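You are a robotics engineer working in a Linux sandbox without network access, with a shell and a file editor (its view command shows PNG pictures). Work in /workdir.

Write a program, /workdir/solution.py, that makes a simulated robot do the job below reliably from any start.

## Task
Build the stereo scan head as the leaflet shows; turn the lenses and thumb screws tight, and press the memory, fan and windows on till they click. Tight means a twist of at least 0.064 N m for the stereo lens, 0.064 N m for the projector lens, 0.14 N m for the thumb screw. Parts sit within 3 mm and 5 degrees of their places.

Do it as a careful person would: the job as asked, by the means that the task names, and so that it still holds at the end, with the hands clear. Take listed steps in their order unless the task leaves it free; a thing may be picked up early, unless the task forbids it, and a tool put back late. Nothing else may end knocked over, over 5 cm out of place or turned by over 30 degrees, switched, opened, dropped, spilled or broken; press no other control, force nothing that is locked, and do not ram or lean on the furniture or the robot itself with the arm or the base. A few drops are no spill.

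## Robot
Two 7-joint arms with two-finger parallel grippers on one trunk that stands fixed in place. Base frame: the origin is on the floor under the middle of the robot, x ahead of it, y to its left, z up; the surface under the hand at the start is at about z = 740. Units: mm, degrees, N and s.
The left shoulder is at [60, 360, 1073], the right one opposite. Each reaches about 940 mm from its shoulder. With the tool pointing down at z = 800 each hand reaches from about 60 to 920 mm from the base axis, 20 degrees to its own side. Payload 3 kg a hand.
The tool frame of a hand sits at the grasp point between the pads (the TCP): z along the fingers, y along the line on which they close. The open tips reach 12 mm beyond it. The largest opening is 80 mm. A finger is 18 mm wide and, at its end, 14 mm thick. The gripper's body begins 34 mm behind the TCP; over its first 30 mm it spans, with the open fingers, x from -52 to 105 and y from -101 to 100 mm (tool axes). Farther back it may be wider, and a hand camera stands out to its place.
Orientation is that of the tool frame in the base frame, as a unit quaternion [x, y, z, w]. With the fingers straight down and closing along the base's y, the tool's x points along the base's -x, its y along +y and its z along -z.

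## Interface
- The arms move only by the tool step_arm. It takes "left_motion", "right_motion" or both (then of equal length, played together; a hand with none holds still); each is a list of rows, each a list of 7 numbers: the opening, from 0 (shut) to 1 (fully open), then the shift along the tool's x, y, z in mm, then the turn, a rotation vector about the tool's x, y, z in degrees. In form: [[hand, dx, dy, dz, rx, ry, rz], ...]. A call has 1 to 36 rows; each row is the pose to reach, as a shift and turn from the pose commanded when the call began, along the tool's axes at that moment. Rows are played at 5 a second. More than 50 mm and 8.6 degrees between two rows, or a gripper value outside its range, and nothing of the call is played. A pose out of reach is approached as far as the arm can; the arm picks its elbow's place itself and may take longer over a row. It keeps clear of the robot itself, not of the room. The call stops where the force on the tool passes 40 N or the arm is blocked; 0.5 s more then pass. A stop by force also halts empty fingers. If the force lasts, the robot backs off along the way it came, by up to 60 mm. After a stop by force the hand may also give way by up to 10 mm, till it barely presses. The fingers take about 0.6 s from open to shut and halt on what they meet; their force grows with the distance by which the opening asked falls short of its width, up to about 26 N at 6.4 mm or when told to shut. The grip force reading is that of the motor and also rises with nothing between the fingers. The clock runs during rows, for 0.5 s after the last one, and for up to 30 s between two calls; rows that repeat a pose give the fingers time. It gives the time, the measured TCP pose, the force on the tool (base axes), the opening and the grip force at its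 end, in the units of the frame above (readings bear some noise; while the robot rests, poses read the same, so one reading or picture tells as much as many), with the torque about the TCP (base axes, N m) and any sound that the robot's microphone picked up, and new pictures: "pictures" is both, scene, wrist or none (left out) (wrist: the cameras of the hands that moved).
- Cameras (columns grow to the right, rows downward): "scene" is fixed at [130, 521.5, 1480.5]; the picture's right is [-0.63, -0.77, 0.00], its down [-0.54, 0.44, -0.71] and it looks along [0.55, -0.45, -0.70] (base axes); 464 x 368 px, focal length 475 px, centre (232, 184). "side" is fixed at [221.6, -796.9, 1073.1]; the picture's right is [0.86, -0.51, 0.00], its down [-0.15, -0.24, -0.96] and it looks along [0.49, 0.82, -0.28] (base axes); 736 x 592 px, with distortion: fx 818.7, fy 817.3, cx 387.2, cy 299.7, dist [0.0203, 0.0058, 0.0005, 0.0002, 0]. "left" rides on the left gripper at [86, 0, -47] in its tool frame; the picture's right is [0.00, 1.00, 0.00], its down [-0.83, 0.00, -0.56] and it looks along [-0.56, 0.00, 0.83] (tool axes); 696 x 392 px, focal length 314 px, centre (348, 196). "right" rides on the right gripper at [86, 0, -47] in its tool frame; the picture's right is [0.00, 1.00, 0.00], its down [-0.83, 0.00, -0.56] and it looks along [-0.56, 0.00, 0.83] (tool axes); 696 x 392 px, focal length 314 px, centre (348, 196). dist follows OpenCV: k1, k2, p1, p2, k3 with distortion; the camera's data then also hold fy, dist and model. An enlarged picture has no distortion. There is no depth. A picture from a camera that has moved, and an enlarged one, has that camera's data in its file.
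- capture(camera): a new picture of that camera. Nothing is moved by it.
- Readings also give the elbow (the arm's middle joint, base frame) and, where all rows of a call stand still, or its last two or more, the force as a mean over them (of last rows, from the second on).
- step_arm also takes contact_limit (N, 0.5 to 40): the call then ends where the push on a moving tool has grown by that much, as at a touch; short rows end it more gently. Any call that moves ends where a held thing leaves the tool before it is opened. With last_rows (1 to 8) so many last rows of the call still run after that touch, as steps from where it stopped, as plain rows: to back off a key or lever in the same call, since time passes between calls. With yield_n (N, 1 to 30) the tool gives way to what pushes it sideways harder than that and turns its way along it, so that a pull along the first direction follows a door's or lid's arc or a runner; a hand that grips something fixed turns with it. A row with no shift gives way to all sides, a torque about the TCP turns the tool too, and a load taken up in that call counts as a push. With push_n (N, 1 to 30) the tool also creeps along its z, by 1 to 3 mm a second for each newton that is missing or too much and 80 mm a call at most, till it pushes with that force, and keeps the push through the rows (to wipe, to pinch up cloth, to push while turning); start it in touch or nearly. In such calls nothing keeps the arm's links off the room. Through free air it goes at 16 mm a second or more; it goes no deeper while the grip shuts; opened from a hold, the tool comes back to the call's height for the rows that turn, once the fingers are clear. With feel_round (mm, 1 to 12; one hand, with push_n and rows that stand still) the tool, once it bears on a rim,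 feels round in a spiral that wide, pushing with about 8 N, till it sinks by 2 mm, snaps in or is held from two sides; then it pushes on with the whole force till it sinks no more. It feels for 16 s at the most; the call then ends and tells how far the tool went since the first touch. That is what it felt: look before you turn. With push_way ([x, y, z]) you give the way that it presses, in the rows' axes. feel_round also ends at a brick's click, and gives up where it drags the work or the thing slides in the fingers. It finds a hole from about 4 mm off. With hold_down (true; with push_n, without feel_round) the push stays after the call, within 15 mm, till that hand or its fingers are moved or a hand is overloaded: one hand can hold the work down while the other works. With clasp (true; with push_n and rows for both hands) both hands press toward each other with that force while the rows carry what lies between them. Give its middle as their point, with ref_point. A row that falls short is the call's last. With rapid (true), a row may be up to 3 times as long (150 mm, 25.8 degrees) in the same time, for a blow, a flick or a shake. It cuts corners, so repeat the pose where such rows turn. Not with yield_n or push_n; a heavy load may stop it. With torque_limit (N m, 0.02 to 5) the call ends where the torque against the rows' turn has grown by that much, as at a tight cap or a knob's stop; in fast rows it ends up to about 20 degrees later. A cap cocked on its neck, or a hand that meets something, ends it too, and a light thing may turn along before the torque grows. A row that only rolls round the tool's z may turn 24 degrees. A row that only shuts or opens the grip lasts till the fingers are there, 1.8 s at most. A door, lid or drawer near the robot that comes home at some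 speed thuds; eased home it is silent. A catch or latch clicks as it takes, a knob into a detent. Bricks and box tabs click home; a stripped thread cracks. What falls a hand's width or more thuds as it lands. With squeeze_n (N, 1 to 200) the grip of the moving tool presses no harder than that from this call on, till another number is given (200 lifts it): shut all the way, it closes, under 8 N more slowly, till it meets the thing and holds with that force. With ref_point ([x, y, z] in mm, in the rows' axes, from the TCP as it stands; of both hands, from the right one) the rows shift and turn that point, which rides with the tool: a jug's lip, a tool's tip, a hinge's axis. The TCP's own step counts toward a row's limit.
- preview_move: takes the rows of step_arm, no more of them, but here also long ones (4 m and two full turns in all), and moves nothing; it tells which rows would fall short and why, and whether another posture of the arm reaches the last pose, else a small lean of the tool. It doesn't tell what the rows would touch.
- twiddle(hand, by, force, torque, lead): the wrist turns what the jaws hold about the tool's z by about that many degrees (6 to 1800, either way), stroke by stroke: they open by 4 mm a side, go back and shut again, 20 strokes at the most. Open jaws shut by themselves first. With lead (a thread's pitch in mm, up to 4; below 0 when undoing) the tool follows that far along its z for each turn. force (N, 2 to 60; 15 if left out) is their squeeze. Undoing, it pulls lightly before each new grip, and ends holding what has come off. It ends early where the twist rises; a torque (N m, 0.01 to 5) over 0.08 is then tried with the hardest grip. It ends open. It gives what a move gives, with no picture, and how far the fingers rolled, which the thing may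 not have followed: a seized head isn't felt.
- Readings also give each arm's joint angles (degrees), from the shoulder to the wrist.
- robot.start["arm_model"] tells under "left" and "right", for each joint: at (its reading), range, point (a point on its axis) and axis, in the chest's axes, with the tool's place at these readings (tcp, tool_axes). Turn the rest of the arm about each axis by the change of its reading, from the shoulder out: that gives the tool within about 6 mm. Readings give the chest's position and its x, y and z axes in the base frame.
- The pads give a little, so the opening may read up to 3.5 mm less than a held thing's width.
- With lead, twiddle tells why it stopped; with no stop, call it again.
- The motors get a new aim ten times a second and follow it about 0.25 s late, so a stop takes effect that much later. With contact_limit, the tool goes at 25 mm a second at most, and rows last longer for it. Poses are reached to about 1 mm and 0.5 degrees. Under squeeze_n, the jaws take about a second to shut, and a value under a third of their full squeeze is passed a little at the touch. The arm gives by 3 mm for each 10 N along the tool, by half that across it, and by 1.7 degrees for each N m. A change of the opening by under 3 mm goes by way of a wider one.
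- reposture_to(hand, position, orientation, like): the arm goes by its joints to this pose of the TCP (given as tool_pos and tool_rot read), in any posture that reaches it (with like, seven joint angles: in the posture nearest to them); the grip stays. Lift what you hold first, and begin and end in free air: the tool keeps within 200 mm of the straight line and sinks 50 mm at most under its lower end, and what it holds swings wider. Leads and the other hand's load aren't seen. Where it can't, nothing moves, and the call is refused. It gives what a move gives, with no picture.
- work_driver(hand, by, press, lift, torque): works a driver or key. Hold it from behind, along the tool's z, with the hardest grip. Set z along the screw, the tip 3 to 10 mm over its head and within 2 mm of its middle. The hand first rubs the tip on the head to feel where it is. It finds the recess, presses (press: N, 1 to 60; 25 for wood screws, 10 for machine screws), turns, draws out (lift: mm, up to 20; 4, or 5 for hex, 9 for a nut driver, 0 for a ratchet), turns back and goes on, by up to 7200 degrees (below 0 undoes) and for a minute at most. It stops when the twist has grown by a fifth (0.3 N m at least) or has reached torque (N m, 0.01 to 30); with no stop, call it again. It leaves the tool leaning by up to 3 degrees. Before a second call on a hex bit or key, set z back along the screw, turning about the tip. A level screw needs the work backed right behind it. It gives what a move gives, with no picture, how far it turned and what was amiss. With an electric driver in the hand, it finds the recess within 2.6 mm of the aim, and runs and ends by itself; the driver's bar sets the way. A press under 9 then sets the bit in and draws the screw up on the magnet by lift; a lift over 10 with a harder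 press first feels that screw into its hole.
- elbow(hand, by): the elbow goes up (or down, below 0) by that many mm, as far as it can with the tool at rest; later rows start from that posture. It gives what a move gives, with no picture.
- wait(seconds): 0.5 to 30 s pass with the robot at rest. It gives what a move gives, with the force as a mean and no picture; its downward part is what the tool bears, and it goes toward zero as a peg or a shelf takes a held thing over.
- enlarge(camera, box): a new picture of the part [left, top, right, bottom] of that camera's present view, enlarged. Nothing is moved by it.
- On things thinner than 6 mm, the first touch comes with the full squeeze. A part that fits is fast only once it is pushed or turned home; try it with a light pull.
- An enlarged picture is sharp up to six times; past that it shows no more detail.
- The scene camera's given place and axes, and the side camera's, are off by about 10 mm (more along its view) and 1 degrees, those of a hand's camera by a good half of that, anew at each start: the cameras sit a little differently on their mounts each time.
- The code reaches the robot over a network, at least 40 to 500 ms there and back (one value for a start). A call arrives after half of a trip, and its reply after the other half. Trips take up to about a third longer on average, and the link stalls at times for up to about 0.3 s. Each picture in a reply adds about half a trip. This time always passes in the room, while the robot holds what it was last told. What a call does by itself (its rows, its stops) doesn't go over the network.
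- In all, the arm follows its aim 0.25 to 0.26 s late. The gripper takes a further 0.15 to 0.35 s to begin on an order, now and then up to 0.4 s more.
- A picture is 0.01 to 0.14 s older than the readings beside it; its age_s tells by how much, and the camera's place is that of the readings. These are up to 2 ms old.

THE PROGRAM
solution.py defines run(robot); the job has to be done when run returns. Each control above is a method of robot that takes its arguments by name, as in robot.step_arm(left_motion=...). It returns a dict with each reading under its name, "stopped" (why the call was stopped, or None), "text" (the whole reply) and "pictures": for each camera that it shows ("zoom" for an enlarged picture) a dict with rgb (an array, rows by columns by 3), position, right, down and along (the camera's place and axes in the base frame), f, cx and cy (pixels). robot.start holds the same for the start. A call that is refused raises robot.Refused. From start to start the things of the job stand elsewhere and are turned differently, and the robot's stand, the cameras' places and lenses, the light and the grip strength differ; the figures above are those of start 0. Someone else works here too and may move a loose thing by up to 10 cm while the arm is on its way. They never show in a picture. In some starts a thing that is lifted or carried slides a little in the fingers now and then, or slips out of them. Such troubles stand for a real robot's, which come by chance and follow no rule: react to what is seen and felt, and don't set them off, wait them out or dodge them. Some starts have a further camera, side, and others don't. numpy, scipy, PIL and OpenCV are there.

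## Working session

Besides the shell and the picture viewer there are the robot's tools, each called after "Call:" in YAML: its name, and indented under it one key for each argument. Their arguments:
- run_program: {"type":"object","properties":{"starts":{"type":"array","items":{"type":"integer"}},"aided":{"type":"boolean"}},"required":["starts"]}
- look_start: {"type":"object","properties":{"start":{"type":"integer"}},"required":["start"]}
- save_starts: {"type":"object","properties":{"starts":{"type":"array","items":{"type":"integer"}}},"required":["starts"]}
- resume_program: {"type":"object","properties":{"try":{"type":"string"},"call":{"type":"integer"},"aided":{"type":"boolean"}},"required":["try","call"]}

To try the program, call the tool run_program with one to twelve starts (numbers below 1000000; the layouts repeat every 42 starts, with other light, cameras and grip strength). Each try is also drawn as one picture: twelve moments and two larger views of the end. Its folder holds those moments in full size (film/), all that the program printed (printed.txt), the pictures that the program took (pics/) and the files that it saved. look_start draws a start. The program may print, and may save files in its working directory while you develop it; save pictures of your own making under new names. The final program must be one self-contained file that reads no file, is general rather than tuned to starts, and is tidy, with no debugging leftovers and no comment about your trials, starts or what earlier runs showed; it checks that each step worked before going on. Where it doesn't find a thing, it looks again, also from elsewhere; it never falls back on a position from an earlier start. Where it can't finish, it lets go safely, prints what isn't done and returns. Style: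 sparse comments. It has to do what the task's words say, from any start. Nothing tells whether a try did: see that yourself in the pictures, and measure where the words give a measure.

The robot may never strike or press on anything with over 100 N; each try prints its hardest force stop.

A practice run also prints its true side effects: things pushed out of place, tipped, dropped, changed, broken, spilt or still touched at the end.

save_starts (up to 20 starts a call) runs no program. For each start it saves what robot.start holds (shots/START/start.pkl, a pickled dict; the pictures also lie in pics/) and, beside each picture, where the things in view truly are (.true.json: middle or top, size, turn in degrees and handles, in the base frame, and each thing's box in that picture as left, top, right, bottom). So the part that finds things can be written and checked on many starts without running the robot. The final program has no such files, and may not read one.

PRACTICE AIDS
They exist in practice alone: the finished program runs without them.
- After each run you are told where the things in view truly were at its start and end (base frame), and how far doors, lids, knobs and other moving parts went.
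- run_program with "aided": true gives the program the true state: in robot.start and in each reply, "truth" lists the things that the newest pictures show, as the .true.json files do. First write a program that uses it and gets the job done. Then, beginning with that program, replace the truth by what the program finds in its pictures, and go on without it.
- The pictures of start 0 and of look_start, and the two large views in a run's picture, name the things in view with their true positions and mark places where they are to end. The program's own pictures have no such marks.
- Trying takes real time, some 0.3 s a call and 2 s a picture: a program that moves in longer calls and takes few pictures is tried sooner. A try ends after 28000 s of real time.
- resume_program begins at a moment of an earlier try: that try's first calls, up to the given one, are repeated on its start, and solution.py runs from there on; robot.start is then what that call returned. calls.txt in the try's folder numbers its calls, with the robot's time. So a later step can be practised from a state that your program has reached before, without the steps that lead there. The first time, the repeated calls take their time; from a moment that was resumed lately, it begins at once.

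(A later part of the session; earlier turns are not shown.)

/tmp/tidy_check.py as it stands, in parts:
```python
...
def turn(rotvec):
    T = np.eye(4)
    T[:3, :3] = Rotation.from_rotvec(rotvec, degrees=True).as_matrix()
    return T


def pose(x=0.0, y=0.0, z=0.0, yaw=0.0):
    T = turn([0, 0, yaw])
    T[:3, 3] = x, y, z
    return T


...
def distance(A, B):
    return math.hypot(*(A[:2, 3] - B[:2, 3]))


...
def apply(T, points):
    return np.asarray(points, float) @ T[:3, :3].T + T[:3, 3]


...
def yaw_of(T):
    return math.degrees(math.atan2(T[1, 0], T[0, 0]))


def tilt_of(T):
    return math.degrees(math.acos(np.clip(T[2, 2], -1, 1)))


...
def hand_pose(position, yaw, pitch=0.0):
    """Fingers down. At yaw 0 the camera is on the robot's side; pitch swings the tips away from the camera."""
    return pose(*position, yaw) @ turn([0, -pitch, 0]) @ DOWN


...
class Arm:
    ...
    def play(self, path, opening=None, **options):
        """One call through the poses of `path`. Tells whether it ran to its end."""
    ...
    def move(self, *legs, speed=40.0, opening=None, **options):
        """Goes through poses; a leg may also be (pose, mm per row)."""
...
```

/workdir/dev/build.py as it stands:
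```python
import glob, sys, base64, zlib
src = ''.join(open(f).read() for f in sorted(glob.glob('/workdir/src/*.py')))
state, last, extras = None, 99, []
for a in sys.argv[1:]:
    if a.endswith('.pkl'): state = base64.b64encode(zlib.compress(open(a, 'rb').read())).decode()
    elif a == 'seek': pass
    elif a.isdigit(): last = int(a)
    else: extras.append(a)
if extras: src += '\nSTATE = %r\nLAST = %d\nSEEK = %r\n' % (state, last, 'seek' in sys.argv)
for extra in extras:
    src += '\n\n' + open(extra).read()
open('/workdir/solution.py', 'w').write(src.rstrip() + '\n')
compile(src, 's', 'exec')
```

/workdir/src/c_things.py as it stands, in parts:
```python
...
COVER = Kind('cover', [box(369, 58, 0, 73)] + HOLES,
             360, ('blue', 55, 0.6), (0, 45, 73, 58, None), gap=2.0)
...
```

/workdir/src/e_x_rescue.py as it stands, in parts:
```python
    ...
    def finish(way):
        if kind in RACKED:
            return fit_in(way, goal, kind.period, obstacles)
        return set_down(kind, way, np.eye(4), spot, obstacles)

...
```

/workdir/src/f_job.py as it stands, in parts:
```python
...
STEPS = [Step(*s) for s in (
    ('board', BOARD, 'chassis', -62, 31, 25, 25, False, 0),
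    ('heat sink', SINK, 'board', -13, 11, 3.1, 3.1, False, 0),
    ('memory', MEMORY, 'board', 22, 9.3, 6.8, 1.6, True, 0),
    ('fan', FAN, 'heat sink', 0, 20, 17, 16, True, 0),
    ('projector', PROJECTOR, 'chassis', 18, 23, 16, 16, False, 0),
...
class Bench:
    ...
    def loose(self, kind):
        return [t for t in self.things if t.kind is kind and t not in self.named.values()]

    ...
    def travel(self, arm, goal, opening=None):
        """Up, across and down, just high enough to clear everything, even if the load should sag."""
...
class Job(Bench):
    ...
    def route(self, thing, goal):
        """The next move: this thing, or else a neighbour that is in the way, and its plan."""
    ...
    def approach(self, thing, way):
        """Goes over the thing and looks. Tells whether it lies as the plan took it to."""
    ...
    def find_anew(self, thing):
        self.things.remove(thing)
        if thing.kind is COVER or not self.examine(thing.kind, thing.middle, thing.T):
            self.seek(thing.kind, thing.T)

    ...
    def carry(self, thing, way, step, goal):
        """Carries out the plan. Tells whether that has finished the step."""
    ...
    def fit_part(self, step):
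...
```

```bash
cd /workdir && ls runs/047_start148 runs/047_start148/film && sed -n '/#40 /,/#49 /p' runs/047_start148/log.txt | cut -c1-220 && grep -n "^COVER" -A8 src/c_things.py && sed -n 1,183p src/e_plan.py
```

```text
runs/047_start148:
calls.txt
ck_036.pkl
ck_047.pkl
film
film.png
log.txt
pics
printed.txt
solution.py
survey.pkl
v038.jpg
v038.pkl
v053.jpg
v053.pkl
v058.jpg
v058.pkl
v061.jpg
v061.pkl
v064.jpg
v064.pkl
v067.jpg
v067.pkl
v073.jpg
v073.pkl

runs/047_start148/film:
00_0s.png
01_12s.png
02_25s.png
03_35s.png
04_49s.png
05_82s.png
06_93s.png
07_110s.png
08_128s.png
09_136s.png
10_156s.png
11_165s.png
   #40 step_arm l 6 {'contact_limit': 5} t=88 j=20,51,0,84,-18,29,-142 p=[791.1 103.2 828.9] F=[0.5 0.1 0.2] M=0.030 g=31 w=0.0 
   #41 step_arm l 6 {'push_n': 10} t=90 j=20,51,0,84,-18,28,-142 p=[791.5 102.9 827.3] F=[-1.4  0.1  9.9] M=0.040 g=31 w=0.0 
   #42 step_arm l 7 {'push_n': 10} t=92 j=19,53,1,80,-17,30,-143 p=[803.9 103.1 827.7] F=[-4.6  0.6 13.2] M=0.030 g=31 w=0.0 
   toppling 0 [-0.04 -1.22 -2.02]
   #43 step_arm l 7 {'push_n': 7} t=94 j=18,56,1,75,-17,32,-144 p=[817.3 103.8 827.8] F=[-5.6  0.8 11.5] M=-0.040 g=31 w=0.0 
   toppling 10 [ 0.21 -1.51 -1.99]
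   #44 step_arm l 7 {'push_n': 4} t=96 j=18,58,2,70,-16,35,-145 p=[831.1 105.  828.5] F=[-2.2 -1.2  8.7] M=0.000 g=31 w=0.0 
   toppling 20 [ 1.04 -1.29  0.93]
   #45 step_arm l 7 {'push_n': 3} t=98 j=17,62,2,63,-16,38,-147 p=[847.3 105.3 829.2] F=[-0.4 -1.9  6.4] M=0.020 g=31 w=0.0 
   toppling 30 [ 4.85 -1.91  6.07]
   #46 step_arm l 7 {'push_n': 2} t=100 j=17,66,3,55,-15,41,-148 p=[863.  106.4 826.8] F=[ 1.5 -2.4  7.3] M=0.010 g=31 w=0.0 
   toppling 40 [ 9.12 -1.67 10.2 ]
   #47 step_arm l 9  t=102 j=16,57,4,63,-16,42,-148 p=[852.  108.  882.1] F=[0.2 0.1 0. ] M=0.010 g=31 w=0.0 
== checkpoint seek call 47
   #48 step_arm l 10  t=105 j=21,43,7,70,-18,49,-146 p=[ 799.4   31.9 1000.7] F=[-0.1 -0.5 -0.5] M=0.020 g=0 w=79.9 
   #50 step_arm l 21  t=110 j=28,41,-10,70,4,73,-41 p=[743.1 102.  987.9] F=[-0.1  0.9  0.4] M=-0.010 g=0 w=79.9 
   #52 step_arm l 16  t=114 j=41,47,-20,63,19,76,51 p=[714.1  -7.6 987.5] F=[ 0.6 -0.5 -0.6] M=-0.030 g=0 w=79.9 
      fit #53 ['COVER'] moved [-0.47  0.62  0.  ] [ 0.   -0.   -0.34] support 0.28 0.79
      fit #53 ['COVER'] moved [0.18 0.36 0.  ] [ 0.   -0.   -0.33] support 0.83 0.94
      fit #53 ['COVER'] moved [-2.81 -0.58  0.  ] [ 0.   -0.    0.31] support 0.83 0.94
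      fit #53 ['COVER'] moved [ 0.24 -0.5   0.  ] [ 0.   -0.    0.31] support 0.83 0.94
      fit #53 ['COVER'] moved [-0.03 -0.   -0.18] [-0.  -0.1 -0. ] support 0.17 0.79
      fit #53 ['COVER'] moved [ 1.55  0.   -0.71] [-0.   -0.32  0.  ] support 0.18 0.83
      fit #53 ['COVER'] moved [ 0.04 -0.    0.15] [0.   0.08 0.  ] support 0.21 1.00
      fit #53 ['COVER'] moved [-0.27  0.   -0.73] [ 0.    0.04 -0.  ] support 0.23 1.00
      fit #53 ['COVER'] moved [0.23 0.   0.01] [ 0.   -0.16 -0.  ] support 0.19 1.00
      fit #53 ['COVER'] moved [ 0.76  0.   -0.05] [ 0.   -0.05 -0.  ] support 0.23 1.00
      fit #53 ['COVER'] moved [ 0.57 -0.    0.51] [ 0.   -0.19 -0.  ] support 0.24 1.00
      fit #53 ['COVER'] moved [-0.04  0.   -0.48] [ 0.  -0.1  0. ] support 0.22 0.93
      fit #53 ['COVER'] moved [ 1.59 -0.    0.01] [ 0.   -0.45 -0.  ] support 0.24 1.00
      fit #53 ['COVER'] moved [-0.66  0.   -0.35] [-0.  -0.2 -0. ] support 0.23 0.93
      fit #53 ['COVER'] moved [ 0.34 -0.    0.3 ] [ 0.   -0.07  0.  ] support 0.21 1.00
      fit #53 ['COVER'] moved [ 0.46  0.   -0.34] [-0.  -0.2 -0. ] support 0.23 0.93
   spot cover 0.83 [794.19  37.27 740.  ] 0.00
   #54 step_arm l 13  t=120 j=29,-23,-38,144,-17,55,3 p=[ 481.3  431.6 1030.2] F=[0.1 0.  0.4] M=0.000 g=0 w=79.9 
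   #55 step_arm r 22  t=125 j=41,38,-3,85,2,57,38 p=[614.3  89.9 925.4] F=[-0.7 -0.5 -1.2] M=0.020 g=0 w=79.9 
   #57 step_arm r 8  t=128 j=31,22,-5,112,3,46,25 p=[611.8 -89.8 924.2] F=[-0.2  0.8  0. ] M=0.010 g=0 w=79.9 
      fit #58 ['CHASSIS'] moved [-0.33  0.15  0.  ] [-0.    0.   -0.04] support 0.59 0.92
relocate 0.59 [-0.33  0.15] -0.04
cover / cover final left 1.49 [-0.5   0.   71.74] (array([-5.  ,  0.13,  0.  ]), -91.45755285449498) 7 58 None
   #59 step_arm r 10  t=131 j=14,-20,-23,145,-9,54,-2 p=[ 479.5 -430.5 1028.8] F=[ 0.1  0.1 -0.3] M=0.020 g=0 w=79.9 
   #60 step_arm l 21  t=136 j=29,66,-14,47,19,67,-75 p=[794.5  38.5 857. ] F=[-0.3  0.  -0.4] M=0.010 g=0 w=72.0 
      fit #61 ['COVER'] moved [-0.25 -0.22  0.  ] [ 0.   -0.    0.03] support 0.91 0.53
   #62 step_arm l 10 {'contact_limit': 8} t=139 j=29,70,-13,46,19,64,-75 p=[793.7  37.8 812. ] F=[-0.6  0.2 -0.5] M=-0.020 g=0 w=72.0 
   #63 step_arm l 3  t=140 j=29,70,-13,45,19,64,-75 p=[793.7  37.8 812.1] F=[ 0.3  0.  -0.8] M=-0.050 g=40 w=58.0 
      fit #64 ['COVER'] moved [-0.21  0.   -0.06] [ 0.15 -0.39 -0.04] support 0.96 0.16
   in hand 0.96
   #65 step_arm l 7 {'contact_limit': 10} t=143 j=30,68,-16,46,22,66,-76 p=[794.3  38.1 836.3] F=[ 0.   0.3 -2.9] M=0.020 g=40 w=58.0 
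   #66 step_arm l 15  t=146 j=47,33,-18,96,18,51,-71 p=[643.6   0.4 922.2] F=[ 0.3  0.5 -3. ] M=0.030 g=40 w=58.0 
      fit #67 ['COVER'] moved [-0.   -0.02 -0.  ] [ 0. -0. -0.] support 0.92 0.17
   sag 0.00 0.92
   #68 step_arm l 12 {'contact_limit': 6} t=151 j=46,40,-17,97,22,44,-73 p=[643.2   0.6 843.4] F=[ 0.   0.7 -3. ] M=-0.020 g=40 w=58.0 
   #69 step_arm l 21 {'push_n': 4, 'yield_n': 1.5} t=156 j=45,42,-16,96,23,42,-74 p=[642.8   0.9 828.1] F=[ 0.6 -0.7 -1.3] M=0.070 g=41 w=58.0 
   level [-0.31 -0.38  0.  ] [-0.07 -0.11  0.17]
   #70 step_arm l 5 {'push_n': 1} t=157 j=45,42,-16,96,23,42,-74 p=[642.8   0.8 828.2] F=[-0.9  1.2 -2.5] M=0.000 g=40 w=58.0 
   #71 step_arm l 3  t=159 j=45,42,-16,96,23,42,-74 p=[642.7   0.9 828.1] F=[ 1.3  0.7 -0.4] M=0.000 g=0 w=65.9 
   #72 step_arm l 7  t=161 j=46,37,-17,97,20,46,-72 p=[641.9   0.1 873.4] F=[ 0.2  0.2 -0.7] M=0.000 g=0 w=65.9 
      fit #73 ['COVER'] moved [ 0.12 -0.2  -0.  ] [ 0.   -0.   -0.05] support 0.88 0.53
   left [-0.09 -0.58] 0.13 0.88
   #74 step_arm l 15  t=165 j=31,-23,-39,144,-18,56,4 p=[ 482.1  430.  1031.2] F=[ 0.7 -0.8  0.2] M=0.010 g=0 w=65.9 
35:COVER = Kind('cover', [box(369, 58, 0, 73)] + HOLES,
36-             360, ('blue', 55, 0.6), (0, 45, 73, 58, None), gap=2.0)
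37-BOARD = Kind('processor board', [box(78, 42, 0, 1.6), box(33.6, 33.6, 1.6, 11, -13), box(8.1, 37.1, 1.6, 9.3, 22),
38-                                 ring(2.15, 1.6, -34, -16), ring(2.15, 1.6, 34, 9)],
39-             360, ('green', 2, 0.2), (-13, 3, 11, 33.6, None))
40-SINK = Kind('heat sink', [box(28, 27.8, 1, 20)],
41-            180, ('orange', 15, 0.35), (0, 9.5, 20, 28, 28), gap=1.0)
42-FAN = Kind('fan', [box(32.7, 32.7, 0, 12), ring(5, 12.6)],
43-           90, ('black', 10, 0.5), (0, 2, 12, 32.7, 32.7))
# ---------------------------------------------------------------- planning

BODY = np.concatenate([patch(np.linspace(-32, 32, 8), np.linspace(-101, 101, 25), [-34]),
                       patch([-32, 32], np.linspace(-101, 101, 25), [-60]),
                       patch([-52, -42], np.linspace(-32, 32, 8), [-55]), patch([42, 52, 62], [-6, 6], [-52]),
                       patch(np.linspace(70, 102, 5), np.linspace(-20, 20, 5), [-35]),
                       patch([108], [-20, 0, 20], [-58, -75]),
                       patch([-52], [-32, 0, 32], [-90]), patch([-32, 32], np.linspace(-101, 101, 9), [-100])]
                      + [outline(ring(50, z), z, 25)[0][0] for z in (-125, -160)])
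WRIST = 65 * unit(patch(*[np.tan(np.linspace(-1.2, 1.2, 9))] * 2, [-1]))
PITCHES = sorted(range(-35, 36, 5), key=abs)
STROKE = 120  # degrees that the wrist turns a thread at a time
MARGINS = ((7, 0), (3.5, 1.5), (2, 4))  # room beside each pad before it closes, and what that costs


@functools.lru_cache(None)
def hand_skin(width):
    """Points on the underside of the gripper's body, the camera and the fingers, in the tool frame."""
    half, parts = width / 2, [BODY]
    for k in (-1, 1):
        parts += [patch([-9, 0, 9], k * (half + np.array([0, 7, 14])), [12, 3]),
                  patch([-10, 0, 10], k * (half + np.array([2, 10, 18])), [-8]),
                  patch([-10.5, 0, 10.5], k * (half + np.array([4, 15, 26])), [-20])]
    return np.concatenate(parts)


def hand_solids(width):
    half = width / 2
    fingers = [s for k in (-1, 1)
               for s in (box(18, 14, -6, 12, 0, k * (half + 7)), box(21, 22, -34, -6, 0, k * (half + 15)))]
    return fingers + [box(64, 202, -100, -34), box(20, 64, -90, -55, -42), box(40, 12, -70, -52, 52),
                      box(38, 40, -75, -35, 89), rod(50, -260, -100)]


class Thing:
    def __init__(self, kind, T):
        self.kind, self.T = kind, T
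        self.stood = None  # its last place on the table

    @property
    def stands(self):
        return tilt_of(self.T) < 1

    @property
    def middle(self):
        return apply(self.T, [0, 0, self.kind.height / 2])

    def covers(self, point):
        x, y, _ = apply(inv(self.T), point)
        return any(abs(x - s[1]) < s[3] + 3 and abs(y - s[2]) < s[4] + 3 for s in self.kind.solids)


class Obstacles:
    """Things, the table and the slanting leaflet. What stands upright counts as solid down to the table.
    `bumps` are poses and openings of a hand on the way to which it has met something."""

    def __init__(self, things, leaflet=None, bumps=()):
        self.leaflet, self.bumps, self.bodies = leaflet, bumps, []
        for thing in things:
            solids, skin = thing.kind.solids, apply(thing.T, thing.kind.skin)
            if tilt_of(thing.T) < 5:
                solids = [(*s[:5], TABLE - 50 - thing.T[2, 3], s[6]) for s in solids]
            self.bodies.append((inv(thing.T), solids, skin.min(0) - [25, 25, np.inf], skin.max(0) + 25))

    def clearance(self, points):
        """The least distance of each set of points (the last but one axis) from any obstacle."""
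        least = points[..., 2] - TABLE
        if self.leaflet is not None:
            q = apply(inv(self.leaflet), points)
            least = np.minimum(least, np.maximum(q[..., 2], np.abs(q[..., 0]) - 215) - 4)
        flat, gaps = points.reshape(-1, 3), least.ravel()
        low, high = flat.min(0), flat.max(0)
        for frame, solids, start, end in self.bodies:
            if (low < end).all() and (high > start).all():
                near = np.flatnonzero(((flat > start) & (flat < end)).all(1))
                gaps[near] = np.minimum(gaps[near], signed_distance(solids, apply(frame, flat[near])))
        return gaps.reshape(least.shape).min(-1)


def grasp_pose(kind, yaw, tips, pitch):
    """The hand in the part's frame, with the pads' lowest corner at the level `tips`."""
    x, _, top = kind.grip[:3]
    middle = (tips + min(top, tips + 18)) / 2
    G = hand_pose((x, 0, middle), yaw, pitch)
    level = tips + 12 * math.cos(math.radians(pitch)) + 9 * abs(math.sin(math.radians(pitch)))
    return G @ pose(z=(level - middle) / G[2, 2])


def backed(H, by):
    """The hand drawn up by so much, without shifting across its pads."""
    return pose(*by * unit([0, 0, 1] - H[2, 1] * H[:3, 1])) @ H


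def clears(kind, G):
    """Whether the gripper's body and the camera stay off the part itself."""
    return Obstacles([Thing(kind, pose(z=TABLE))]).clearance(apply(raised(G, TABLE), BODY)) > 3


def grip_width(kind, yaw):
    return kind.grip[3] if yaw % 180 < 45 else kind.grip[4]


def stance_cost(arm, hands, width, obstacles, least=0.4):
    """What it costs to have the hand at each of these poses with that opening."""
    cost = np.array([abs(arm.wrist_turn(H)) / 150 + 3 / arm.spare_reach(H) if arm.reaches(H) else np.inf
                     for H in hands])
    able = np.isfinite(cost)
    if able.any():
        skin = hand_skin(width)
        points = [np.vstack([apply(H, skin), *arm.wrist(H)[:, None] + WRIST]) for H in np.array(hands)[able]]
        room = obstacles.clearance(np.array(points))
        cost[able] += np.where(room > least, 8 * np.exp(-room / 2.5), np.inf)
    for B, opening in obstacles.bumps:
        cost += [5 * (abs(width - opening) < 3 and distance(H, B) < 6 and abs(H[:3, 1] @ B[:3, 1]) > 0.98)
                 for H in hands]
    return cost


Plan = collections.namedtuple('Plan', 'cost arm grasp goal width margin handover loose arc', defaults=(None,) * 8)
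NO_PLAN = Plan(np.inf)


def cheapest(plans):
    return min(plans, key=lambda p: p.cost, default=NO_PLAN)


def plan(arm, kind, start, goal, obstacles):
    """The cheapest grasp that serves both at `start` and at `goal`. A round part may end at any yaw."""
    low, top = kind.grip[1:3]
    yaws = [y for y in range(0, 360, 15 if kind.round else 90) if grip_width(kind, y)]
    best = NO_PLAN
    for pitch in PITCHES:
        for tips in np.arange(low, max(top - 6.5, low) + 0.1, 2.0):
            fixed = abs(pitch) / 6 + max(0, 14 - (top - tips)) ** 2 / 25
            for width in {grip_width(kind, yaw) for yaw in yaws}:
                if fixed >= best.cost:
                    continue
                ways = [grasp_pose(kind, yaw, tips, pitch) for yaw in yaws if grip_width(kind, yaw) == width]
                ways = [G for G in ways if clears(kind, G)]
                put = stance_cost(arm, [goal @ G for G in ways], width + 6, obstacles)
                for margin, penalty in MARGINS:
                    if not ways or fixed + penalty + put.min() >= best.cost:
                        continue
                    take = stance_cost(arm, [start @ G for G in ways], min(width + 2 * margin, 80), obstacles)
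                    total = take[:, None] + put + fixed + penalty
                    if kind.period:
                        total[~np.eye(len(ways), dtype=bool)] = np.inf
                    i, j = np.unravel_index(total.argmin(), total.shape)
                    if total[i, j] < best.cost:
                        best = Plan(total[i, j], arm, ways[i], goal @ ways[j] @ inv(ways[i]), width, margin)
    return best


def plan_strokes(arm, kind, T, tips, obstacles):
    """An upright grasp from which the open fingers can turn by a whole stroke without touching anything."""
    grasps = [grasp_pose(kind, yaw, tips, 0) for yaw in range(0, 360, 15)]
    cost = stance_cost(arm, [T @ G for G in grasps], kind.grip[3] + 16, obstacles)
    cost = np.max([np.roll(cost, k) for k in range(STROKE // 15 + 1)], axis=0)
    return cheapest([NO_PLAN, Plan(cost.min(), arm, grasps[cost.argmin()], T, kind.grip[3], 7)])


def sliding(A, B):
    """Nine poses on the way over the table from A to B."""
    return [pose(*t * (B - A)[:2, 3]) @ A @ pose(yaw=t * yaw_of(inv(A) @ B)) for t in np.linspace(0.2, 1, 9)]


def plan_stretch(arm, start, obstacles):
    """A grasp for a cover beyond upright reach: off its middle, or with the hand rolled across its top."""
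    best = NO_PLAN
    for u in (0, 30, 60):
        for roll in range(0, 21, 2):
            fixed = u / 40 + roll / 3
            if fixed < best.cost:
                rolled = pose(-arm.sign * u, 0, 63) @ turn([roll, 0, 0]) @ pose(z=-63)
                grasps = [rolled @ grasp_pose(COVER, yaw, tips, pitch)
                          for yaw in (0, 180) for pitch in PITCHES for tips in (52, 56)]
                grasps = [G for G in grasps if clears(COVER, G)]
                cost = stance_cost(arm, [start @ G for G in grasps], 76, obstacles) + fixed
                if cost.min() < best.cost:
                    best = Plan(cost.min(), arm, grasps[cost.argmin()], None, 58 + roll / 5, 8)
    return best
```

```bash
cd /workdir && head -20 dev/e_drop.py && sed -n 400,771p src/f_job.py
```

```text
POS = {0: [496, 162, 1066], 1: [547, 222, 1072], 2: [522, 235, 1014], 3: [530, 198, 1065], 4: [581, 276, 1013], 5: [544, 227, 1088], 6: [553, 211, 1003], 7: [644, 194, 1039], 8: [622, 255, 1104], 9: [477, 228, 1089], 10: [503, 147, 1007], 11: [604, 260, 1085], 12: [622, 221, 1006], 13: [576, 305, 1040], 14: [487, 167, 1028], 15: [583, 254, 1085], 16: [577, 147, 1103], 17: [507, 203, 1015], 18: [659, 148, 1090], 19: [634, 189, 1069]}

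ORDERS = [['board*', 'memory*', 'heat sink*', 'fan*'], ['projector*', 'slide*', 'projector lens*'], ['left camera*', 'cartridge*', 'texture camera*', 'left lens*'],
          ['cover', 'left screw*', 'right screw*'], ['cover*', 'left red window*', 'white window*', 'green window*']]
def experiment(job):
    start = SPY._r.start
    n = min(POS, key=lambda k: np.linalg.norm(np.array(POS[k]) - start['left_tool_pos']))
    rng = np.random.default_rng(int(abs(start['left_wrist_force'][0]) * 1000) + n)
    pending = []
    def sight(arm, step, spin):
        if pending:
            pending.pop()
            thing, base = arm.held, job.named[step.base]
            hover = raised(base.T @ pose(step.u, 0, 0, spin), 110 if thing.kind is COVER else step.entry + 35) @ inv(arm.hold)
            H = hover.copy(); t = rng.uniform(0.15, 0.8)
            H[:2, 3] += (1 - t) * (arm.aim - hover)[:2, 3]
            if thing.kind is not COVER:
                for _ in range(20):
                    L = pose(*H[:3, 3]) @ turn(unit(np.r_[rng.normal(size=2), 0]) * rng.choice([40, 55, 65])) @ pose(*-H[:3, 3]) @ H
                    if stance_cost(arm, [L], 80, job.obstacles(thing), 25)[0] + awkward(arm, [L])[0] < 2: H = L; break
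        if thing.stands:
            T, score = settle(kind, thing.T, views, *((10, 3) if kind is COVER else (5, 8)))
            thing.T = along_stripes(kind, T, views[-1])
        else:
            T = fit(LIKENESS[kind].model, thing.T, views)
            note('   still there', LIKENESS[kind].score(T, views), distance(T, thing.T))
            score = LIKENESS[kind].score(T, views) - 0.15 if distance(T, thing.T) < 4 else 0
        if score < 0.45:
            thing.T = before
            raise Missing(f'the {kind.name} is not where it was')
        if distance(before, thing.T) > 3 or abs(wrap(yaw_of(thing.T) - yaw_of(before))) > 5:
            return False
        if H is not over:
            self.travel(arm, over)
        return True

    def shut_on(self, thing, way, goal):
        arm = way.arm
        arm.grip(0)
        if not max(0 if way.loose else way.width - 4, 0.25 * way.width, 1.2) < arm.width < way.width + 3:
            raise Lost(f'the {thing.kind.name} is not gripped')
        dx, _, dz = (inv(goal) @ arm.at)[:3, 3]
        arm.take(thing, inv(way.grasp @ pose(dx, 0, dz)))

    def close_on(self, thing, way):
        arm, goal = way.arm, thing.T @ way.grasp
        thin = apply(thing.T, thing.kind.skin)[:, 2].max() - apply(goal, hand_skin(0))[:, 2].min() < 4
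        stop = raised(goal, 2 * thin)
        whole = arm.move((backed(stop, 22), 10), (stop, 5), contact_limit=8)
        if not whole and np.linalg.norm((arm.at - stop)[:3, 3]) > 2.5:
            self.bumps.append((goal, arm.opening))
            raise Lost(f'the fingers met something at the {thing.kind.name}')
        if not arm.reply['stopped']:
            arm.home_in(stop, 0.5)
        if thin:
            arm.press(1.5, 9)
        self.shut_on(thing, way, goal)

    def note_hold(self, arm):
        """Keeps how the camera sees the held thing, so as to tell later whether it has slid."""
        thing = arm.held
        view, free = self.look_at(arm, thing, 30), np.array([2, 2, 0.3, 0.02, 0.02, 0.05])
        T = fit(thing.kind.model, thing.T, [view], free, arm.at @ pose(z=5) @ PAD_PLANE)
        arm.seen = inv(arm.at) @ T if support(thing.kind.model, T, [view])[1] > 0.15 else None
        note('   in hand', support(thing.kind.model, T, [view])[0])

    def drag(self, thing, way):
        arm, shifts = way.arm, [T @ inv(thing.T) for T in sliding(thing.T, way.goal)]
        self.close_on(thing, way)
        start = raised(arm.aim, 1.5)
        arm.move((start, 2), *((shift @ start, 8) for shift in shifts), contact_limit=12)
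        self.release(arm)

    def tip_up(self, cover, way):
        arm = way.arm
        arm.move((raised(way.arc[0], 20), 10), (raised(way.arc[0], 2), 5), contact_limit=5)
        arm.press(12, 6)
        for angle, A, B in zip(TIPPING, way.arc, way.arc[1:]):
            slant = math.radians(max(0, angle - 20))
            toward = (math.sin(slant) * cover.T[:3, 2] - [0, 0, math.cos(slant)]) @ arm.aim[:3, :3]
            path = arm.between(arm.aim, B @ inv(A) @ arm.aim, 2)
            if not arm.play(path, push_n=max(2, 13 - angle / 5), push_way=toward.tolist()):
                break
            note('   tipped', angle, (arm.at - B)[:3, 3])
        arm.move((pose(*-12 * cover.T[:2, 2], 25) @ arm.aim, 4), (pose(*-25 * cover.T[:2, 2], 70) @ arm.aim, 10))
        cover.T = way.goal
        self.find_anew(cover)

    def check_hold(self, arm):
        """Looks whether the held thing has slid down in the fingers, and allows for it. Tells by how much."""
        if arm.seen is None:
            return 0.0
        thing = arm.held
        view, model, T = self.look_at(arm, thing, 30), thing.kind.model, arm.at @ arm.seen
        drop = max(np.arange(0, 24, 0.7), key=lambda d: support(model, raised(T, -d), [view])[0] - 0.08 * (d > 1.5))
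        now = fit(model, raised(T, -drop), [view], np.array([0.05, 0.05, 3, 1e-4, 1e-4, 1e-4]), reaches=(1.0, 0.7))
        drop, score = T[2, 3] - now[2, 3], support(model, now, [view])[0]
        note('   SLID' if drop > 0.9 else '   sag', drop, score)
        if drop > 0.9:
            arm.slid(drop)
        return drop if score > 0.45 else np.inf

    def release(self, arm):
        """Sets the held thing down on what is just below it."""
        thing = arm.held
        arm.press(3, 10)
        arm.press(1, 4)
        arm.let_go(5)
        thing.T = upright(thing.T, TABLE) if tilt_of(thing.T) < 25 else thing.T
        arm.move((backed(arm.aim, 35), 10))

    def put_down(self, arm, goal):
        thing = arm.held
        self.travel(arm, raised(goal, 30) @ inv(arm.hold))
        self.check_hold(arm)
        arm.move((raised(goal, 4) @ inv(arm.hold), 5), contact_limit=4)
        self.release(arm)
        if tilt_of(goal) > 1 or thing.kind in RACKED:
            self.find_anew(thing)

    def lay_aside(self, arm):
        thing = arm.held
        spot, way = self.free_spot(thing), Plan(0, arm, inv(arm.hold), width=arm.width)
        hanging, goal = DOWN @ arm.hold, thing.stood
        options = (set_down(thing.kind, way, T, spot, self.obstacles(thing))
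                   for T in (np.eye(4), lying_flat(thing.kind, hanging)))
        if goal is None:
            goal = next((w.goal for w in options if w.arm), resting(thing.kind, hanging, spot))
        self.put_down(arm, goal)

    def find_anew(self, thing):
        self.things.remove(thing)
        if thing.kind is COVER or not self.examine(thing.kind, thing.middle, thing.T):
            self.seek(thing.kind, thing.T)

    def hand_over(self, thing, way):
        """The other hand takes the held thing from its top."""
        giver, other, taker = way.arm, way.handover, way.handover.arm
        self.travel(giver, way.goal @ inv(giver.hold))
        views, aside = [self.look_at(giver, thing, 25)], pose(y=70 * taker.sign)
        try:
            far, near = (thing.T @ other.grasp @ pose(z=-back) for back in (80, 40))
            self.travel(taker, aside @ far, other.width + 2 * other.margin)
            for H in (far, near):
                taker.move((H, 15), contact_limit=6)
                views.append(self.look_at(taker, thing, 25))
                views[-1].blockers.append((giver.at, hand_solids(giver.width)))
            T = Sighting(thing.kind, views, thing.middle, self.obstacles(thing)).follow(thing.T, 14, 12)
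            if T is None:
                raise Regrip(f'the {thing.kind.name} is not to be seen in the fingers')
            note('   seen in hand', (inv(thing.T) @ T)[:3, 3], rotvec_of(inv(thing.T) @ T))
            giver.take(thing, inv(giver.at) @ T)
            goal = T @ other.grasp
            if hands_apart(way._replace(grasp=inv(giver.hold)), other) < -0.5:
                raise Regrip(f'the {thing.kind.name} has slid in the fingers')
            if not taker.move((goal @ pose(z=-25), 8), (goal, 4), contact_limit=4):
                raise Regrip('the hands have met')
            taker.home_in(goal, 0.5)
            self.shut_on(thing, other, goal)
        except Trouble as reason:
            taker.let_go()
            self.withdraw(taker)
            raise Regrip(reason)
        giver.let_go()
        self.withdraw(giver)
        self.note_hold(taker)

    def withdraw(self, arm):
        back = arm.aim @ pose(z=-70)
        arm.move((back, 10), (pose(y=70 * arm.sign) @ back, 25))
        self.park(arm)

    def sight(self, arm, step, spin):
        """From over the place, with the part in hand: the place at its base's foot, as the picture shows it."""
        thing, base = arm.held, self.named[step.base]
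        offset = pose(step.u, 0, 0, spin)
        hover = raised(base.T @ offset, 110 if thing.kind is COVER else step.entry + 35)
        self.travel(arm, hover @ inv(arm.hold))
        if self.check_hold(arm) > 6 and thing.kind not in RACKED:
            raise Regrip(f'the {step.name} has slid in the fingers')
        if thing.kind is COVER:
            return base.T @ offset
        view = self.look(arm, apply(base.T @ offset, [0, 0, step.entry]), thing.kind.radius + 30, [base])
        model, free = base.kind.model, FLAT * [1, 1, 1, 1, 1, 1e-4 if base.kind.radius > 100 else 1]
        T, shifted = (fit(model, start, [view], free) for start in (base.T, search(model, base.T, [view], 3)))
        if support(model, shifted, [view])[0] > support(model, T, [view])[0] + 0.08:
            T = shifted
        score = support(model, T, [view])[0]
        if score < 0.55 or self.astray:
            T, score = max((T, score + 0.05), settle(base.kind, base.T, [view], 10, 3), key=lambda found: found[1])
            note('   wide sight', score, (inv(base.T) @ T)[:2, 3], yaw_of(inv(base.T) @ T))
        if score < 0.42:
            self.astray = True
            raise Regrip(f'the {base.kind.name} is not where it was')
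        if distance(T, base.T) > 3:
            self.astray = True
            self.shift_build(T @ inv(base.T))
        if step.kind is SLIDE:
            T = T @ pose(yaw=wrap(yaw_of(inv(T) @ self.named['chassis'].T), 180))
        return T @ offset

    def lower_in(self, arm, step, place, spiral):
        """Lets the held part down into its place, feeling for it if need be. Tells whether it went in."""
        def is_in():
            x, y, z = (inv(place) @ arm.held.T)[:3, 3]
            note('   level', np.array([x, y, z - step.rest]), rotvec_of(inv(place) @ arm.held.T))
            return z < step.rest + 1.1 and math.hypot(x, y) < 3.5
        above = raised(place, step.entry + 3) @ inv(arm.hold)
        if arm.move((above, 8), contact_limit=6):
            arm.home_in(above)
        arm.clicked = False
        arm.press(4, int(step.entry - step.rest) + 9, yield_n=1.5)
        if is_in() or self.check_hold(arm) > 0.9 and is_in():
            return True
        arm.press(5, 18, rock=min(2.5, 90 / arm.held.kind.radius), yield_n=1.5)
        if is_in() or not spiral:
            return is_in()
        self.astray = True
        arm.press(6, 4, feel_round=spiral)
        return is_in() or self.check_hold(arm) > 0.9 and is_in()

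    def click(self, arm):
        for force in (8, 14, 20, 26):
            if not arm.clicked:
                arm.press(force, 6)
        if not arm.clicked:
            arm.press(1, 5)
        return arm.clicked

    def run_down(self, arm, start, step):
        """Turns the part, stroke by stroke, till its twist has risen at the thread's end. Tells whether it has."""
        due, rolled, width = (step.rest - step.seat) / LEAD * 360, 0, arm.width
        for _ in range(round(2 * due / STROKE) + 4):
            # A weak grip may slip on the head before it reaches the higher torque.
            risen = arm.twiddle(STROKE, 250 * step.twist, 0.2 if rolled < due + 600 else 0.16, LEAD) > 1.1 * step.twist
            rolled += arm.reply['fingers rolled']
            if arm.width < width / 2:
                raise Lost(f'the {step.name} is not in its thread')
            if arm.width < width + 4:
                arm.let_go(5)
            if risen and rolled < 0.6 * due:
                arm.move(start @ pose(yaw=STROKE))
                arm.twiddle(-STROKE, 250 * step.twist, 0.3, -LEAD)
                rolled, risen = rolled - STROKE, False
            arm.move(start)
            arm.home_in(start, 0.9)
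            if risen:
                return True
        return False

    def tighten(self, thing, step, goal):
        """Turns the part, which stands in its thread, till it is tight. Tells whether it is."""
        depth, obstacles = step.rest - step.seat, self.obstacles(thing)
        tips = thing.kind.grip[1] - 0.75 * depth
        way = cheapest(plan_strokes(arm, thing.kind, thing.T, tips, obstacles) for arm in self.arms)
        if not way.arm:
            raise Trouble(f'the {step.name} is out of reach')
        note('   strokes', way.arm.side, way.cost, yaw_of(way.grasp @ DOWN))
        if not self.approach(thing, way):
            return False
        arm, start = way.arm, thing.T @ way.grasp
        self.close_on(thing, way)
        tight = self.run_down(arm, start, step)
        if tight and thing.kind is SCREW:
            arm.play([start] * 5 + arm.between(start, start @ pose(yaw=STROKE), 10), 0)
            arm.let_go(5)
        arm.move((raised(arm.aim, 20), 8), (raised(arm.aim, 45), 15))
        if not tight:
            raise Trouble(f'the {step.name} does not get tight')
        thing.T = upright(thing.T, goal[2, 3] - depth)
        self.astray |= not self.is_home(arm, thing, goal)
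        return True

    def is_home(self, arm, thing, place):
        """Looks whether the part, let go, sits in its place."""
        view = self.look_at(arm, thing)
        if support(thing.kind.model, thing.T, [view])[1] < 0.15:
            self.travel(arm, self.vantage(arm, thing, arm.aim))
            view = self.look_at(arm, thing)
        thing.T = along_stripes(thing.kind, fit(thing.kind.model, thing.T, [view]), view)
        off = 0 if not thing.kind.period else abs(wrap(yaw_of(inv(place) @ thing.T), thing.kind.period))
        note('   left', (inv(place) @ thing.T)[:2, 3], off, support(thing.kind.model, thing.T, [view])[0])
        shown = support(thing.kind.model, thing.T, [view])[0] > 0.45
        return shown and distance(place, thing.T) < 3 and off < (2 if thing.kind is SLIDE else 4.5)

    def leave(self, arm, step, place):
        """Lets go of the part in its place. Tells whether the step is done."""
        thing = arm.held
        arm.press(1, 5)
        arm.let_go()
        thing.T = upright(thing.T, place[2, 3] + (step.rest if step.twist else step.seat))
        arm.move((raised(arm.aim, 20), 8), (raised(arm.aim, 45), 15))
        return not step.twist and (self.is_home(arm, thing, place) or step.click)

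    def insert(self, arm, step, spin):
        """Puts the held part in. Tells whether the step is done."""
        for spiral in (0,) if step.kind is COVER else (0, 2, 4):
            place = self.sight(arm, step, spin)
            if self.lower_in(arm, step, place, spiral) and (not step.click or self.click(arm)):
                return self.leave(arm, step, place)
            arm.lift(15)
        raise Regrip(f'the {step.name} does not go in')

    def carry(self, thing, way, step, goal):
        """Carries out the plan. Tells whether that has finished the step."""
        if way.arc:
            self.tip_up(thing, way)
            return False
        home = thing.kind is step.kind and np.linalg.norm(((way.handover or way).goal - goal)[:3, 3]) < 1
        if thing.stands and thing.T[2, 3] < TABLE + 1 and thing.kind not in RACKED:
            thing.stood = thing.T
            self.cover_spot = thing.T if thing.kind is COVER else self.cover_spot
            if thing.kind is COVER and not home and abs(way.grasp[0, 3]) + 200 * abs(way.grasp[2, 1]) > 20:
                self.drag(thing, way)
                return False
        self.close_on(thing, way)
        self.note_hold(way.arm)
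        try:
            way.arm.lift(25)
        except Stuck:
            if not (home and step.click and distance(thing.T, goal) < 3):
                raise
            way.arm.press(20, 6)
            return self.leave(way.arm, step, raised(goal, -step.rest))
        try:
            if way.handover:
                self.hand_over(thing, way)
                way = way.handover
            if home:
                return self.insert(way.arm, step, yaw_of(inv(goal) @ way.goal))
            self.put_down(way.arm, way.goal)
        except Regrip as reason:
            note('REGRIP', reason)
            print(f'Gripping anew, because {reason}.')
            self.lay_aside(way.arm)
        return False

    def advance(self, thing, step, goal):
        """Makes the next move for the step. Tells whether that has finished it."""
        self.target = thing
        if step.twist and tilt_of(thing.T) < 10 and distance(thing.T, goal) < 5 and thing.T[2, 3] < goal[2, 3] + 4:
            thing.T = upright(thing.T, goal[2, 3])
            return self.tighten(thing, step, goal)
        self.target, way = self.route(thing, goal)
        note(step.name, '/', self.target.kind.name, 'handover' if way.handover else 'final' if distance(way.goal, goal) < 1 else 'relay', way.arm.side, way.cost, way.grasp[:3, 3], lean_and_yaw(self.target.T @ way.grasp), way.margin, way.width, way.loose)
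        return self.approach(self.target, way) and self.carry(self.target, way, step, goal)

    def recover(self, thing, reason, goal):
        """Draws the hands back and finds the thing that has got away. It may have dropped into its place."""
        for arm in self.arms:
            if arm.at[2, 3] < 1000:
                arm.let_go(4)
                arm.move((backed(arm.aim, 40), 10))
        if isinstance(reason, Missing) and thing.kind in RACKED and self.follow_rack():
            return
        kind, last = thing.kind, thing.T
        self.things.remove(thing)
        if kind is COVER or distance(last, goal) > 25 or not self.examine(kind, Thing(kind, goal).middle, last):
            self.seek(kind, last)

    def fit_part(self, step):
        def rank(thing):
            far = thing.stands * distance(thing.T, goal)
            return self.choose(thing, thing.T, goal).cost if thing.kind is SCREW and far > 5 else far

        self.astray |= step.kind is COVER
        self.bumps.clear()
        for _ in range(16):
            if self.astray:
                self.relocate()
            goal = self.named[step.base].T @ pose(step.u, 0, step.rest)
            thing = min(self.loose(step.kind), key=rank)
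            try:
                if self.advance(thing, step, goal):
                    self.named[step.name] = thing
                    return
            except Lost as reason:
                note('LOST', reason)
                print(f'Looking again, because {reason}.')
                self.recover(self.target, reason, goal)
        raise Trouble(f'the {step.name} does not get into its place')

    def finish(self):
        """Sets down whatever is held, and draws both hands clear."""
        for arm in self.arms:
            with contextlib.suppress(Trouble, arm.robot.Refused):
                if arm.held:
                    self.lay_aside(arm)
            with contextlib.suppress(Trouble, arm.robot.Refused):
                self.park(arm)
```

```bash
cd /workdir && cat > dev/e_topple.py <<'EOF'
def experiment(job):
    step, = [s for s in STEPS if s.name == 'cover']
    goal = job.named['chassis'].T @ pose(0, 0, 16)
    for attempt in range(2):
        for _ in range(5):
            cover, = job.loose(COVER)
            t, way = job.route(cover, goal)
            if not job.approach(cover, way): continue
            if distance(way.goal, goal) < 1: break
            job.carry(cover, way, step, goal)
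        arm = way.arm
        R = pose(yaw=yaw_of(cover.T)) @ turn([20, 0, 0]) @ hand_pose((0, 0, 0), 270)
        def at(y, z):
            return pose(*apply(cover.T, [0, y, z])) @ R @ pose(-9 * np.sign(R[0, 0]), 0, -12)
        job.travel(arm, at(-60 - 40 * attempt, 110), 0)
        arm.move((at(-60 - 40 * attempt, 69), 8), contact_limit=5)
        arm.play([at(15, 69)] * 4, rapid=True)
        arm.move((pose(-10, 0, 60) @ arm.aim, 10))
        job.find_anew(cover)
        cover, = job.loose(COVER); print('tilt', round(tilt_of(cover.T)))
        if tilt_of(cover.T) > 45: break
    job.fit_part(step); job.finish(); print('done')
STATIONS = STATIONS[[5]]
EOF
python3 dev/build.py dev/x_run.py dev/e_topple.py
```

```text
(no output)
```

Call:
run_program:
  starts: [163,148]

```text
start 163: the program ran to its end; ended at 146 s after 65 calls; force stops 0; side effects: none; picture: runs/048_start163/film.png
truly, at the start (base frame, mm): scanner chassis middle [685.0, -24.0, 782.0], turned -91.0 degrees; processor board middle [671.0, 274.0, 746.0], turned -83.0 degrees; copper heat sink middle [547.0, 222.0, 750.0], turned -117.0 degrees; camera module middle [652.0, -272.0, 756.0], turned -114.0 degrees; camera module middle [539.0, -231.0, 756.0], turned -107.0 degrees; pattern projector middle [543.0, -408.0, 755.0], turned -72.0 degrees; stripe slide middle [560.0, -289.0, 748.0], turned -97.0 degrees; texture camera middle [643.0, -328.0, 768.0], turned -78.0 degrees; drying cartridge middle [713.0, -399.0, 755.0], turned -75.0 degrees; scanner cover middle [821.0, -51.0, 776.0], turned -81.0 degrees; cooling fan middle [610.0, 219.0, 746.0], turned -105.0 degrees; memory module middle [784.0, 191.0, 770.0], turned -90.0 degrees; stereo lens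 middle [580.0, -169.0, 757.0], turned -97.0 degrees; stereo lens middle [707.0, -270.0, 757.0], turned -102.0 degrees; projector lens middle [784.0, -277.0, 757.0], turned -75.0 degrees; thumb screw middle [784.0, 267.0, 758.0], turned -90.0 degrees
truly, at the end (base frame, mm): scanner chassis middle [685.0, -24.0, 782.0], turned -91.0 degrees; processor board middle [671.0, 274.0, 746.0], turned -83.0 degrees; copper heat sink middle [547.0, 222.0, 750.0], turned -117.0 degrees; camera module middle [652.0, -272.0, 756.0], turned -114.0 degrees; camera module middle [539.0, -231.0, 756.0], turned -107.0 degrees; pattern projector middle [543.0, -408.0, 755.0], turned -72.0 degrees; stripe slide middle [560.0, -289.0, 748.0], turned -97.0 degrees; texture camera middle [643.0, -328.0, 768.0], turned -78.0 degrees; drying cartridge middle [713.0, -399.0, 755.0], turned -75.0 degrees; scanner cover middle [822.0, -54.0, 776.0], turned -91.0 degrees; cooling fan middle [610.0, 219.0, 746.0], turned -105.0 degrees; memory module middle [784.0, 191.0, 770.0], turned -90.0 degrees; stereo lens middle [580.0, -169.0, 757.0], turned -97.0 degrees; stereo lens middle [707.0, -270.0, 757.0], turned -102.0 degrees; projector lens middle [784.0, -277.0, 757.0], turned -75.0 degrees; thumb screw middle [784.0, 267.0, 758.0], turned -90.0 degrees
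tilt 0
1 Lost('the cover has left the fingers')

start 148: the program ran to its end; ended at 252 s after 119 calls; force stops 0; side effects: none; picture: runs/048_start148/film.png
truly, at the start (base frame, mm): scanner chassis middle [643.0, 0.0, 782.0], turned -90.0 degrees; processor board middle [682.0, 273.0, 746.0], turned -76.0 degrees; copper heat sink middle [593.0, 249.0, 750.0], turned -114.0 degrees; camera module middle [535.0, -161.0, 756.0], turned -81.0 degrees; camera module middle [606.0, -230.0, 756.0], turned -99.0 degrees; pattern projector middle [613.0, -412.0, 755.0], turned -82.0 degrees; stripe slide middle [763.0, -306.0, 748.0], turned -64.0 degrees; texture camera middle [785.0, -183.0, 768.0], turned -95.0 degrees; drying cartridge middle [801.0, -356.0, 755.0], turned -98.0 degrees; scanner cover middle [783.0, 33.0, 776.0], turned -86.0 degrees; cooling fan middle [541.0, 319.0, 746.0], turned -92.0 degrees; memory module middle [849.0, 295.0, 770.0], turned -89.0 degrees; stereo lens middle [670.0, -260.0, 757.0], turned -109.0 degrees; stereo lens middle [536.0, -245.0, 757.0], turned -59.0 degrees; projector lens middle [800.0, -228.0, 757.0], turned -83.0 degrees; thumb screw middle [848.0, 371.0, 758.0], turned -89.0 degrees
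truly, at the end (base frame, mm): scanner chassis middle [643.0, 0.0, 782.0], turned -90.0 degrees; processor board middle [682.0, 273.0, 746.0], turned -76.0 degrees; copper heat sink middle [593.0, 249.0, 750.0], turned -114.0 degrees; camera module middle [535.0, -161.0, 756.0], turned -81.0 degrees; camera module middle [606.0, -230.0, 756.0], turned -99.0 degrees; pattern projector middle [613.0, -412.0, 755.0], turned -82.0 degrees; stripe slide middle [763.0, -306.0, 748.0], turned -64.0 degrees; texture camera middle [785.0, -183.0, 768.0], turned -95.0 degrees; drying cartridge middle [801.0, -356.0, 755.0], turned -98.0 degrees; scanner cover middle [643.0, -1.0, 792.0], turned -90.0 degrees; cooling fan middle [541.0, 319.0, 746.0], turned -92.0 degrees; memory module middle [849.0, 295.0, 770.0], turned -89.0 degrees; stereo lens middle [670.0, -260.0, 757.0], turned -109.0 degrees; stereo lens middle [536.0, -245.0, 757.0], turned -59.0 degrees; projector lens middle [800.0, -228.0, 757.0], turned -83.0 degrees; thumb screw middle [848.0, 371.0, 758.0], turned -89.0 degrees
tilt 0
tilt 0
done
```

```bash
cd /workdir && grep -B3 -A3 -E "rapid" runs/048_start148/log.txt | cut -c1-250; grep spot runs/048_start*/log.txt; grep -B3 -A3 -E "rapid" runs/048_start163/log.txt | cut -c1-250; tail -30 runs/048_start163/log.txt | cut -c1-200
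```

```text
      fit #38 ['COVER'] moved [ 0.21 -0.4  -0.  ] [-0.   -0.   -0.02] support 0.93 0.40
   #39 step_arm l 17  t=83 j=29,41,-1,96,-22,27,-130 p=[711.   27.3 858.1] F=[-0.1  0.7  0.1] M=-0.020 g=31 w=0.0 
   #40 step_arm l 8 {'contact_limit': 5} t=86 j=30,45,-3,95,-21,24,-129 p=[710.6  27.6 817.4] F=[ 0.2  0.1 -1.1] M=-0.030 g=31 w=0.0 
   #41 step_arm l 4 {'rapid': True} t=88 j=25,56,0,75,-19,33,-136 p=[786.   33.3 817.8] F=[-0.2 -0.5 -0.2] M=0.050 g=31 w=0.0 
   #42 step_arm l 9  t=90 j=24,48,1,80,-19,36,-137 p=[775.4  32.5 877.2] F=[-0.1  0.2  0.1] M=0.030 g=31 w=0.0 
== checkpoint seek call 42
   #43 step_arm l 8  t=92 j=23,43,4,70,-15,49,-147 p=[ 800.    32.8 1001.1] F=[-0.3  0.  -0.3] M=0.000 g=0 w=80.2 
--
      fit #66 ['COVER'] moved [ 0.04  0.27 -0.  ] [-0.   -0.   -0.05] support 0.92 0.42
   #67 step_arm l 17  t=143 j=32,35,-3,106,-24,24,-125 p=[665.8  26.7 858.9] F=[-0.1  0.3  0.1] M=0.030 g=31 w=0.2 
   #68 step_arm l 8 {'contact_limit': 5} t=146 j=33,40,-4,105,-25,20,-123 p=[665.9  26.4 817.9] F=[ 0.3  0.1 -0.9] M=-0.020 g=32 w=0.2 
   #69 step_arm l 4 {'rapid': True} t=148 j=24,55,2,77,-21,32,-134 p=[781.4  37.5 817. ] F=[-0.3  0.2  1.1] M=0.020 g=31 w=0.2 
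   #70 step_arm l 9  t=150 j=23,47,3,82,-21,35,-135 p=[770.7  37.  877.1] F=[-0.1 -0.9 -0.3] M=0.010 g=31 w=0.2 
== checkpoint seek call 70
   #71 step_arm l 8  t=152 j=21,42,6,72,-16,48,-146 p=[ 795.7   36.6 1000.8] F=[-0.4 -0.9  1.7] M=-0.010 g=0 w=80.1 
runs/048_start148/log.txt:   spot cover 0.85 [827.68  37.52 740.  ] 0.00
runs/048_start148/log.txt:   spot cover 0.87 [823.41  39.88 740.  ] 0.00
runs/048_start163/log.txt:   spot cover 0.75 [823.65 -53.7  740.  ] 0.00
      fit #48 ['COVER'] moved [ 0.38 -0.03  0.  ] [0.   0.   0.35] support 0.78 0.44
   #49 step_arm r 17  t=109 j=32,39,-6,101,-14,24,-139 p=[708.7 -51.7 859.2] F=[-0.4 -0.1  0.1] M=0.010 g=19 w=0.3 
   #50 step_arm r 8 {'contact_limit': 5} t=112 j=32,44,-7,100,-13,20,-139 p=[708.3 -50.9 818.1] F=[-0.1  0.2  0.4] M=0.010 g=19 w=0.3 
   #51 step_arm r 4 {'rapid': True} t=113 j=27,54,-4,80,-12,29,-144 p=[782.1 -52.7 817.5] F=[ 0.3 -0.4  0.4] M=0.010 g=20 w=0.3 
   #52 step_arm r 9  t=116 j=28,46,-4,85,-11,32,-146 p=[772.3 -52.9 877.7] F=[ 0.2  0.  -0.4] M=0.000 g=20 w=0.3 
== checkpoint seek call 52
   #53 step_arm r 8  t=118 j=25,41,-1,75,-10,47,-150 p=[ 798.1  -52.  1001.6] F=[-0.7 -0.1 -0.4] M=0.000 g=0 w=79.6 
      fit #58 ['COVER'] moved [ 0.14 -0.    0.11] [ 0.   -0.15  0.  ] support 0.17 1.00
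   spot cover 0.75 [823.65 -53.7  740.  ] 0.00
   #59 step_arm r 21  t=136 j=24,67,-18,50,57,64,83 p=[824.8 -56.5 855.8] F=[ 0.1 -0.3  0.9] M=0.030 g=0 w=73.5 
      fit #60 ['COVER'] moved [-0.29 -0.16  0.  ] [0.   0.   0.11] support 0.78 0.34
   #61 step_arm r 10 {'contact_limit': 8} t=140 j=25,72,-20,48,61,63,81 p=[823.3 -57.3 811.9] F=[-0.4  0.3 -0.2] M=0.010 g=0 w=73.5 
   #62 step_arm r 4  t=141 j=25,72,-20,47,61,63,81 p=[823.9 -57.9 811.1] F=[ 0.2  0.3 -0.8] M=0.000 g=0 w=73.5 
   #63 step_arm r 3  t=143 j=25,72,-20,47,61,63,81 p=[823.9 -57.8 811.1] F=[-0.9 -1.1  1.1] M=0.000 g=26 w=58.1 
      fit #64 ['COVER'] moved [ 0.33 -0.16  0.6 ] [-0.13 -0.43  0.15] support 0.88 0.13
   in hand 0.88
   #65 step_arm r 7 {'contact_limit': 10} t=146 j=25,69,-20,51,60,63,81 p=[822.1 -57.  834.4] F=[ 0.   0.1 -0.6] M=0.020 g=20 w=0.0 stopped in row 7 (right hand): the held thing left the tool; the com
Traceback (most recent call last):
  File "solution.py", line 2497, in run
    if 'experiment' in globals(): return experiment(job)
                                         ~~~~~~~~~~^^^^^
  File "solution.py", line 2515, in experiment
    job.carry(cover, way, step, goal)
    ~~~~~~~~~^^^^^^^^^^^^^^^^^^^^^^^^
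  File "solution.py", line 2312, in carry
    way.arm.lift(25)
    ~~~~~~~~~~~~^^^^
  File "solution.py", line 1112, in lift
    self.move((raised(start, by), 5), contact_limit=10)
    ~~~~~~~~~^^^^^^^^^^^^^^^^^^^^^^^^^^^^^^^^^^^^^^^^^^
  File "solution.py", line 1074, in move
    if not self.play(path[:n], opening, **options):
           ~~~~~~~~~^^^^^^^^^^^^^^^^^^^^^^^^^^^^^^
  File "solution.py", line 1046, in play
    raise Lost(f'the {name} has left the fingers')
<run_path>.Lost: the cover has left the fingers
```

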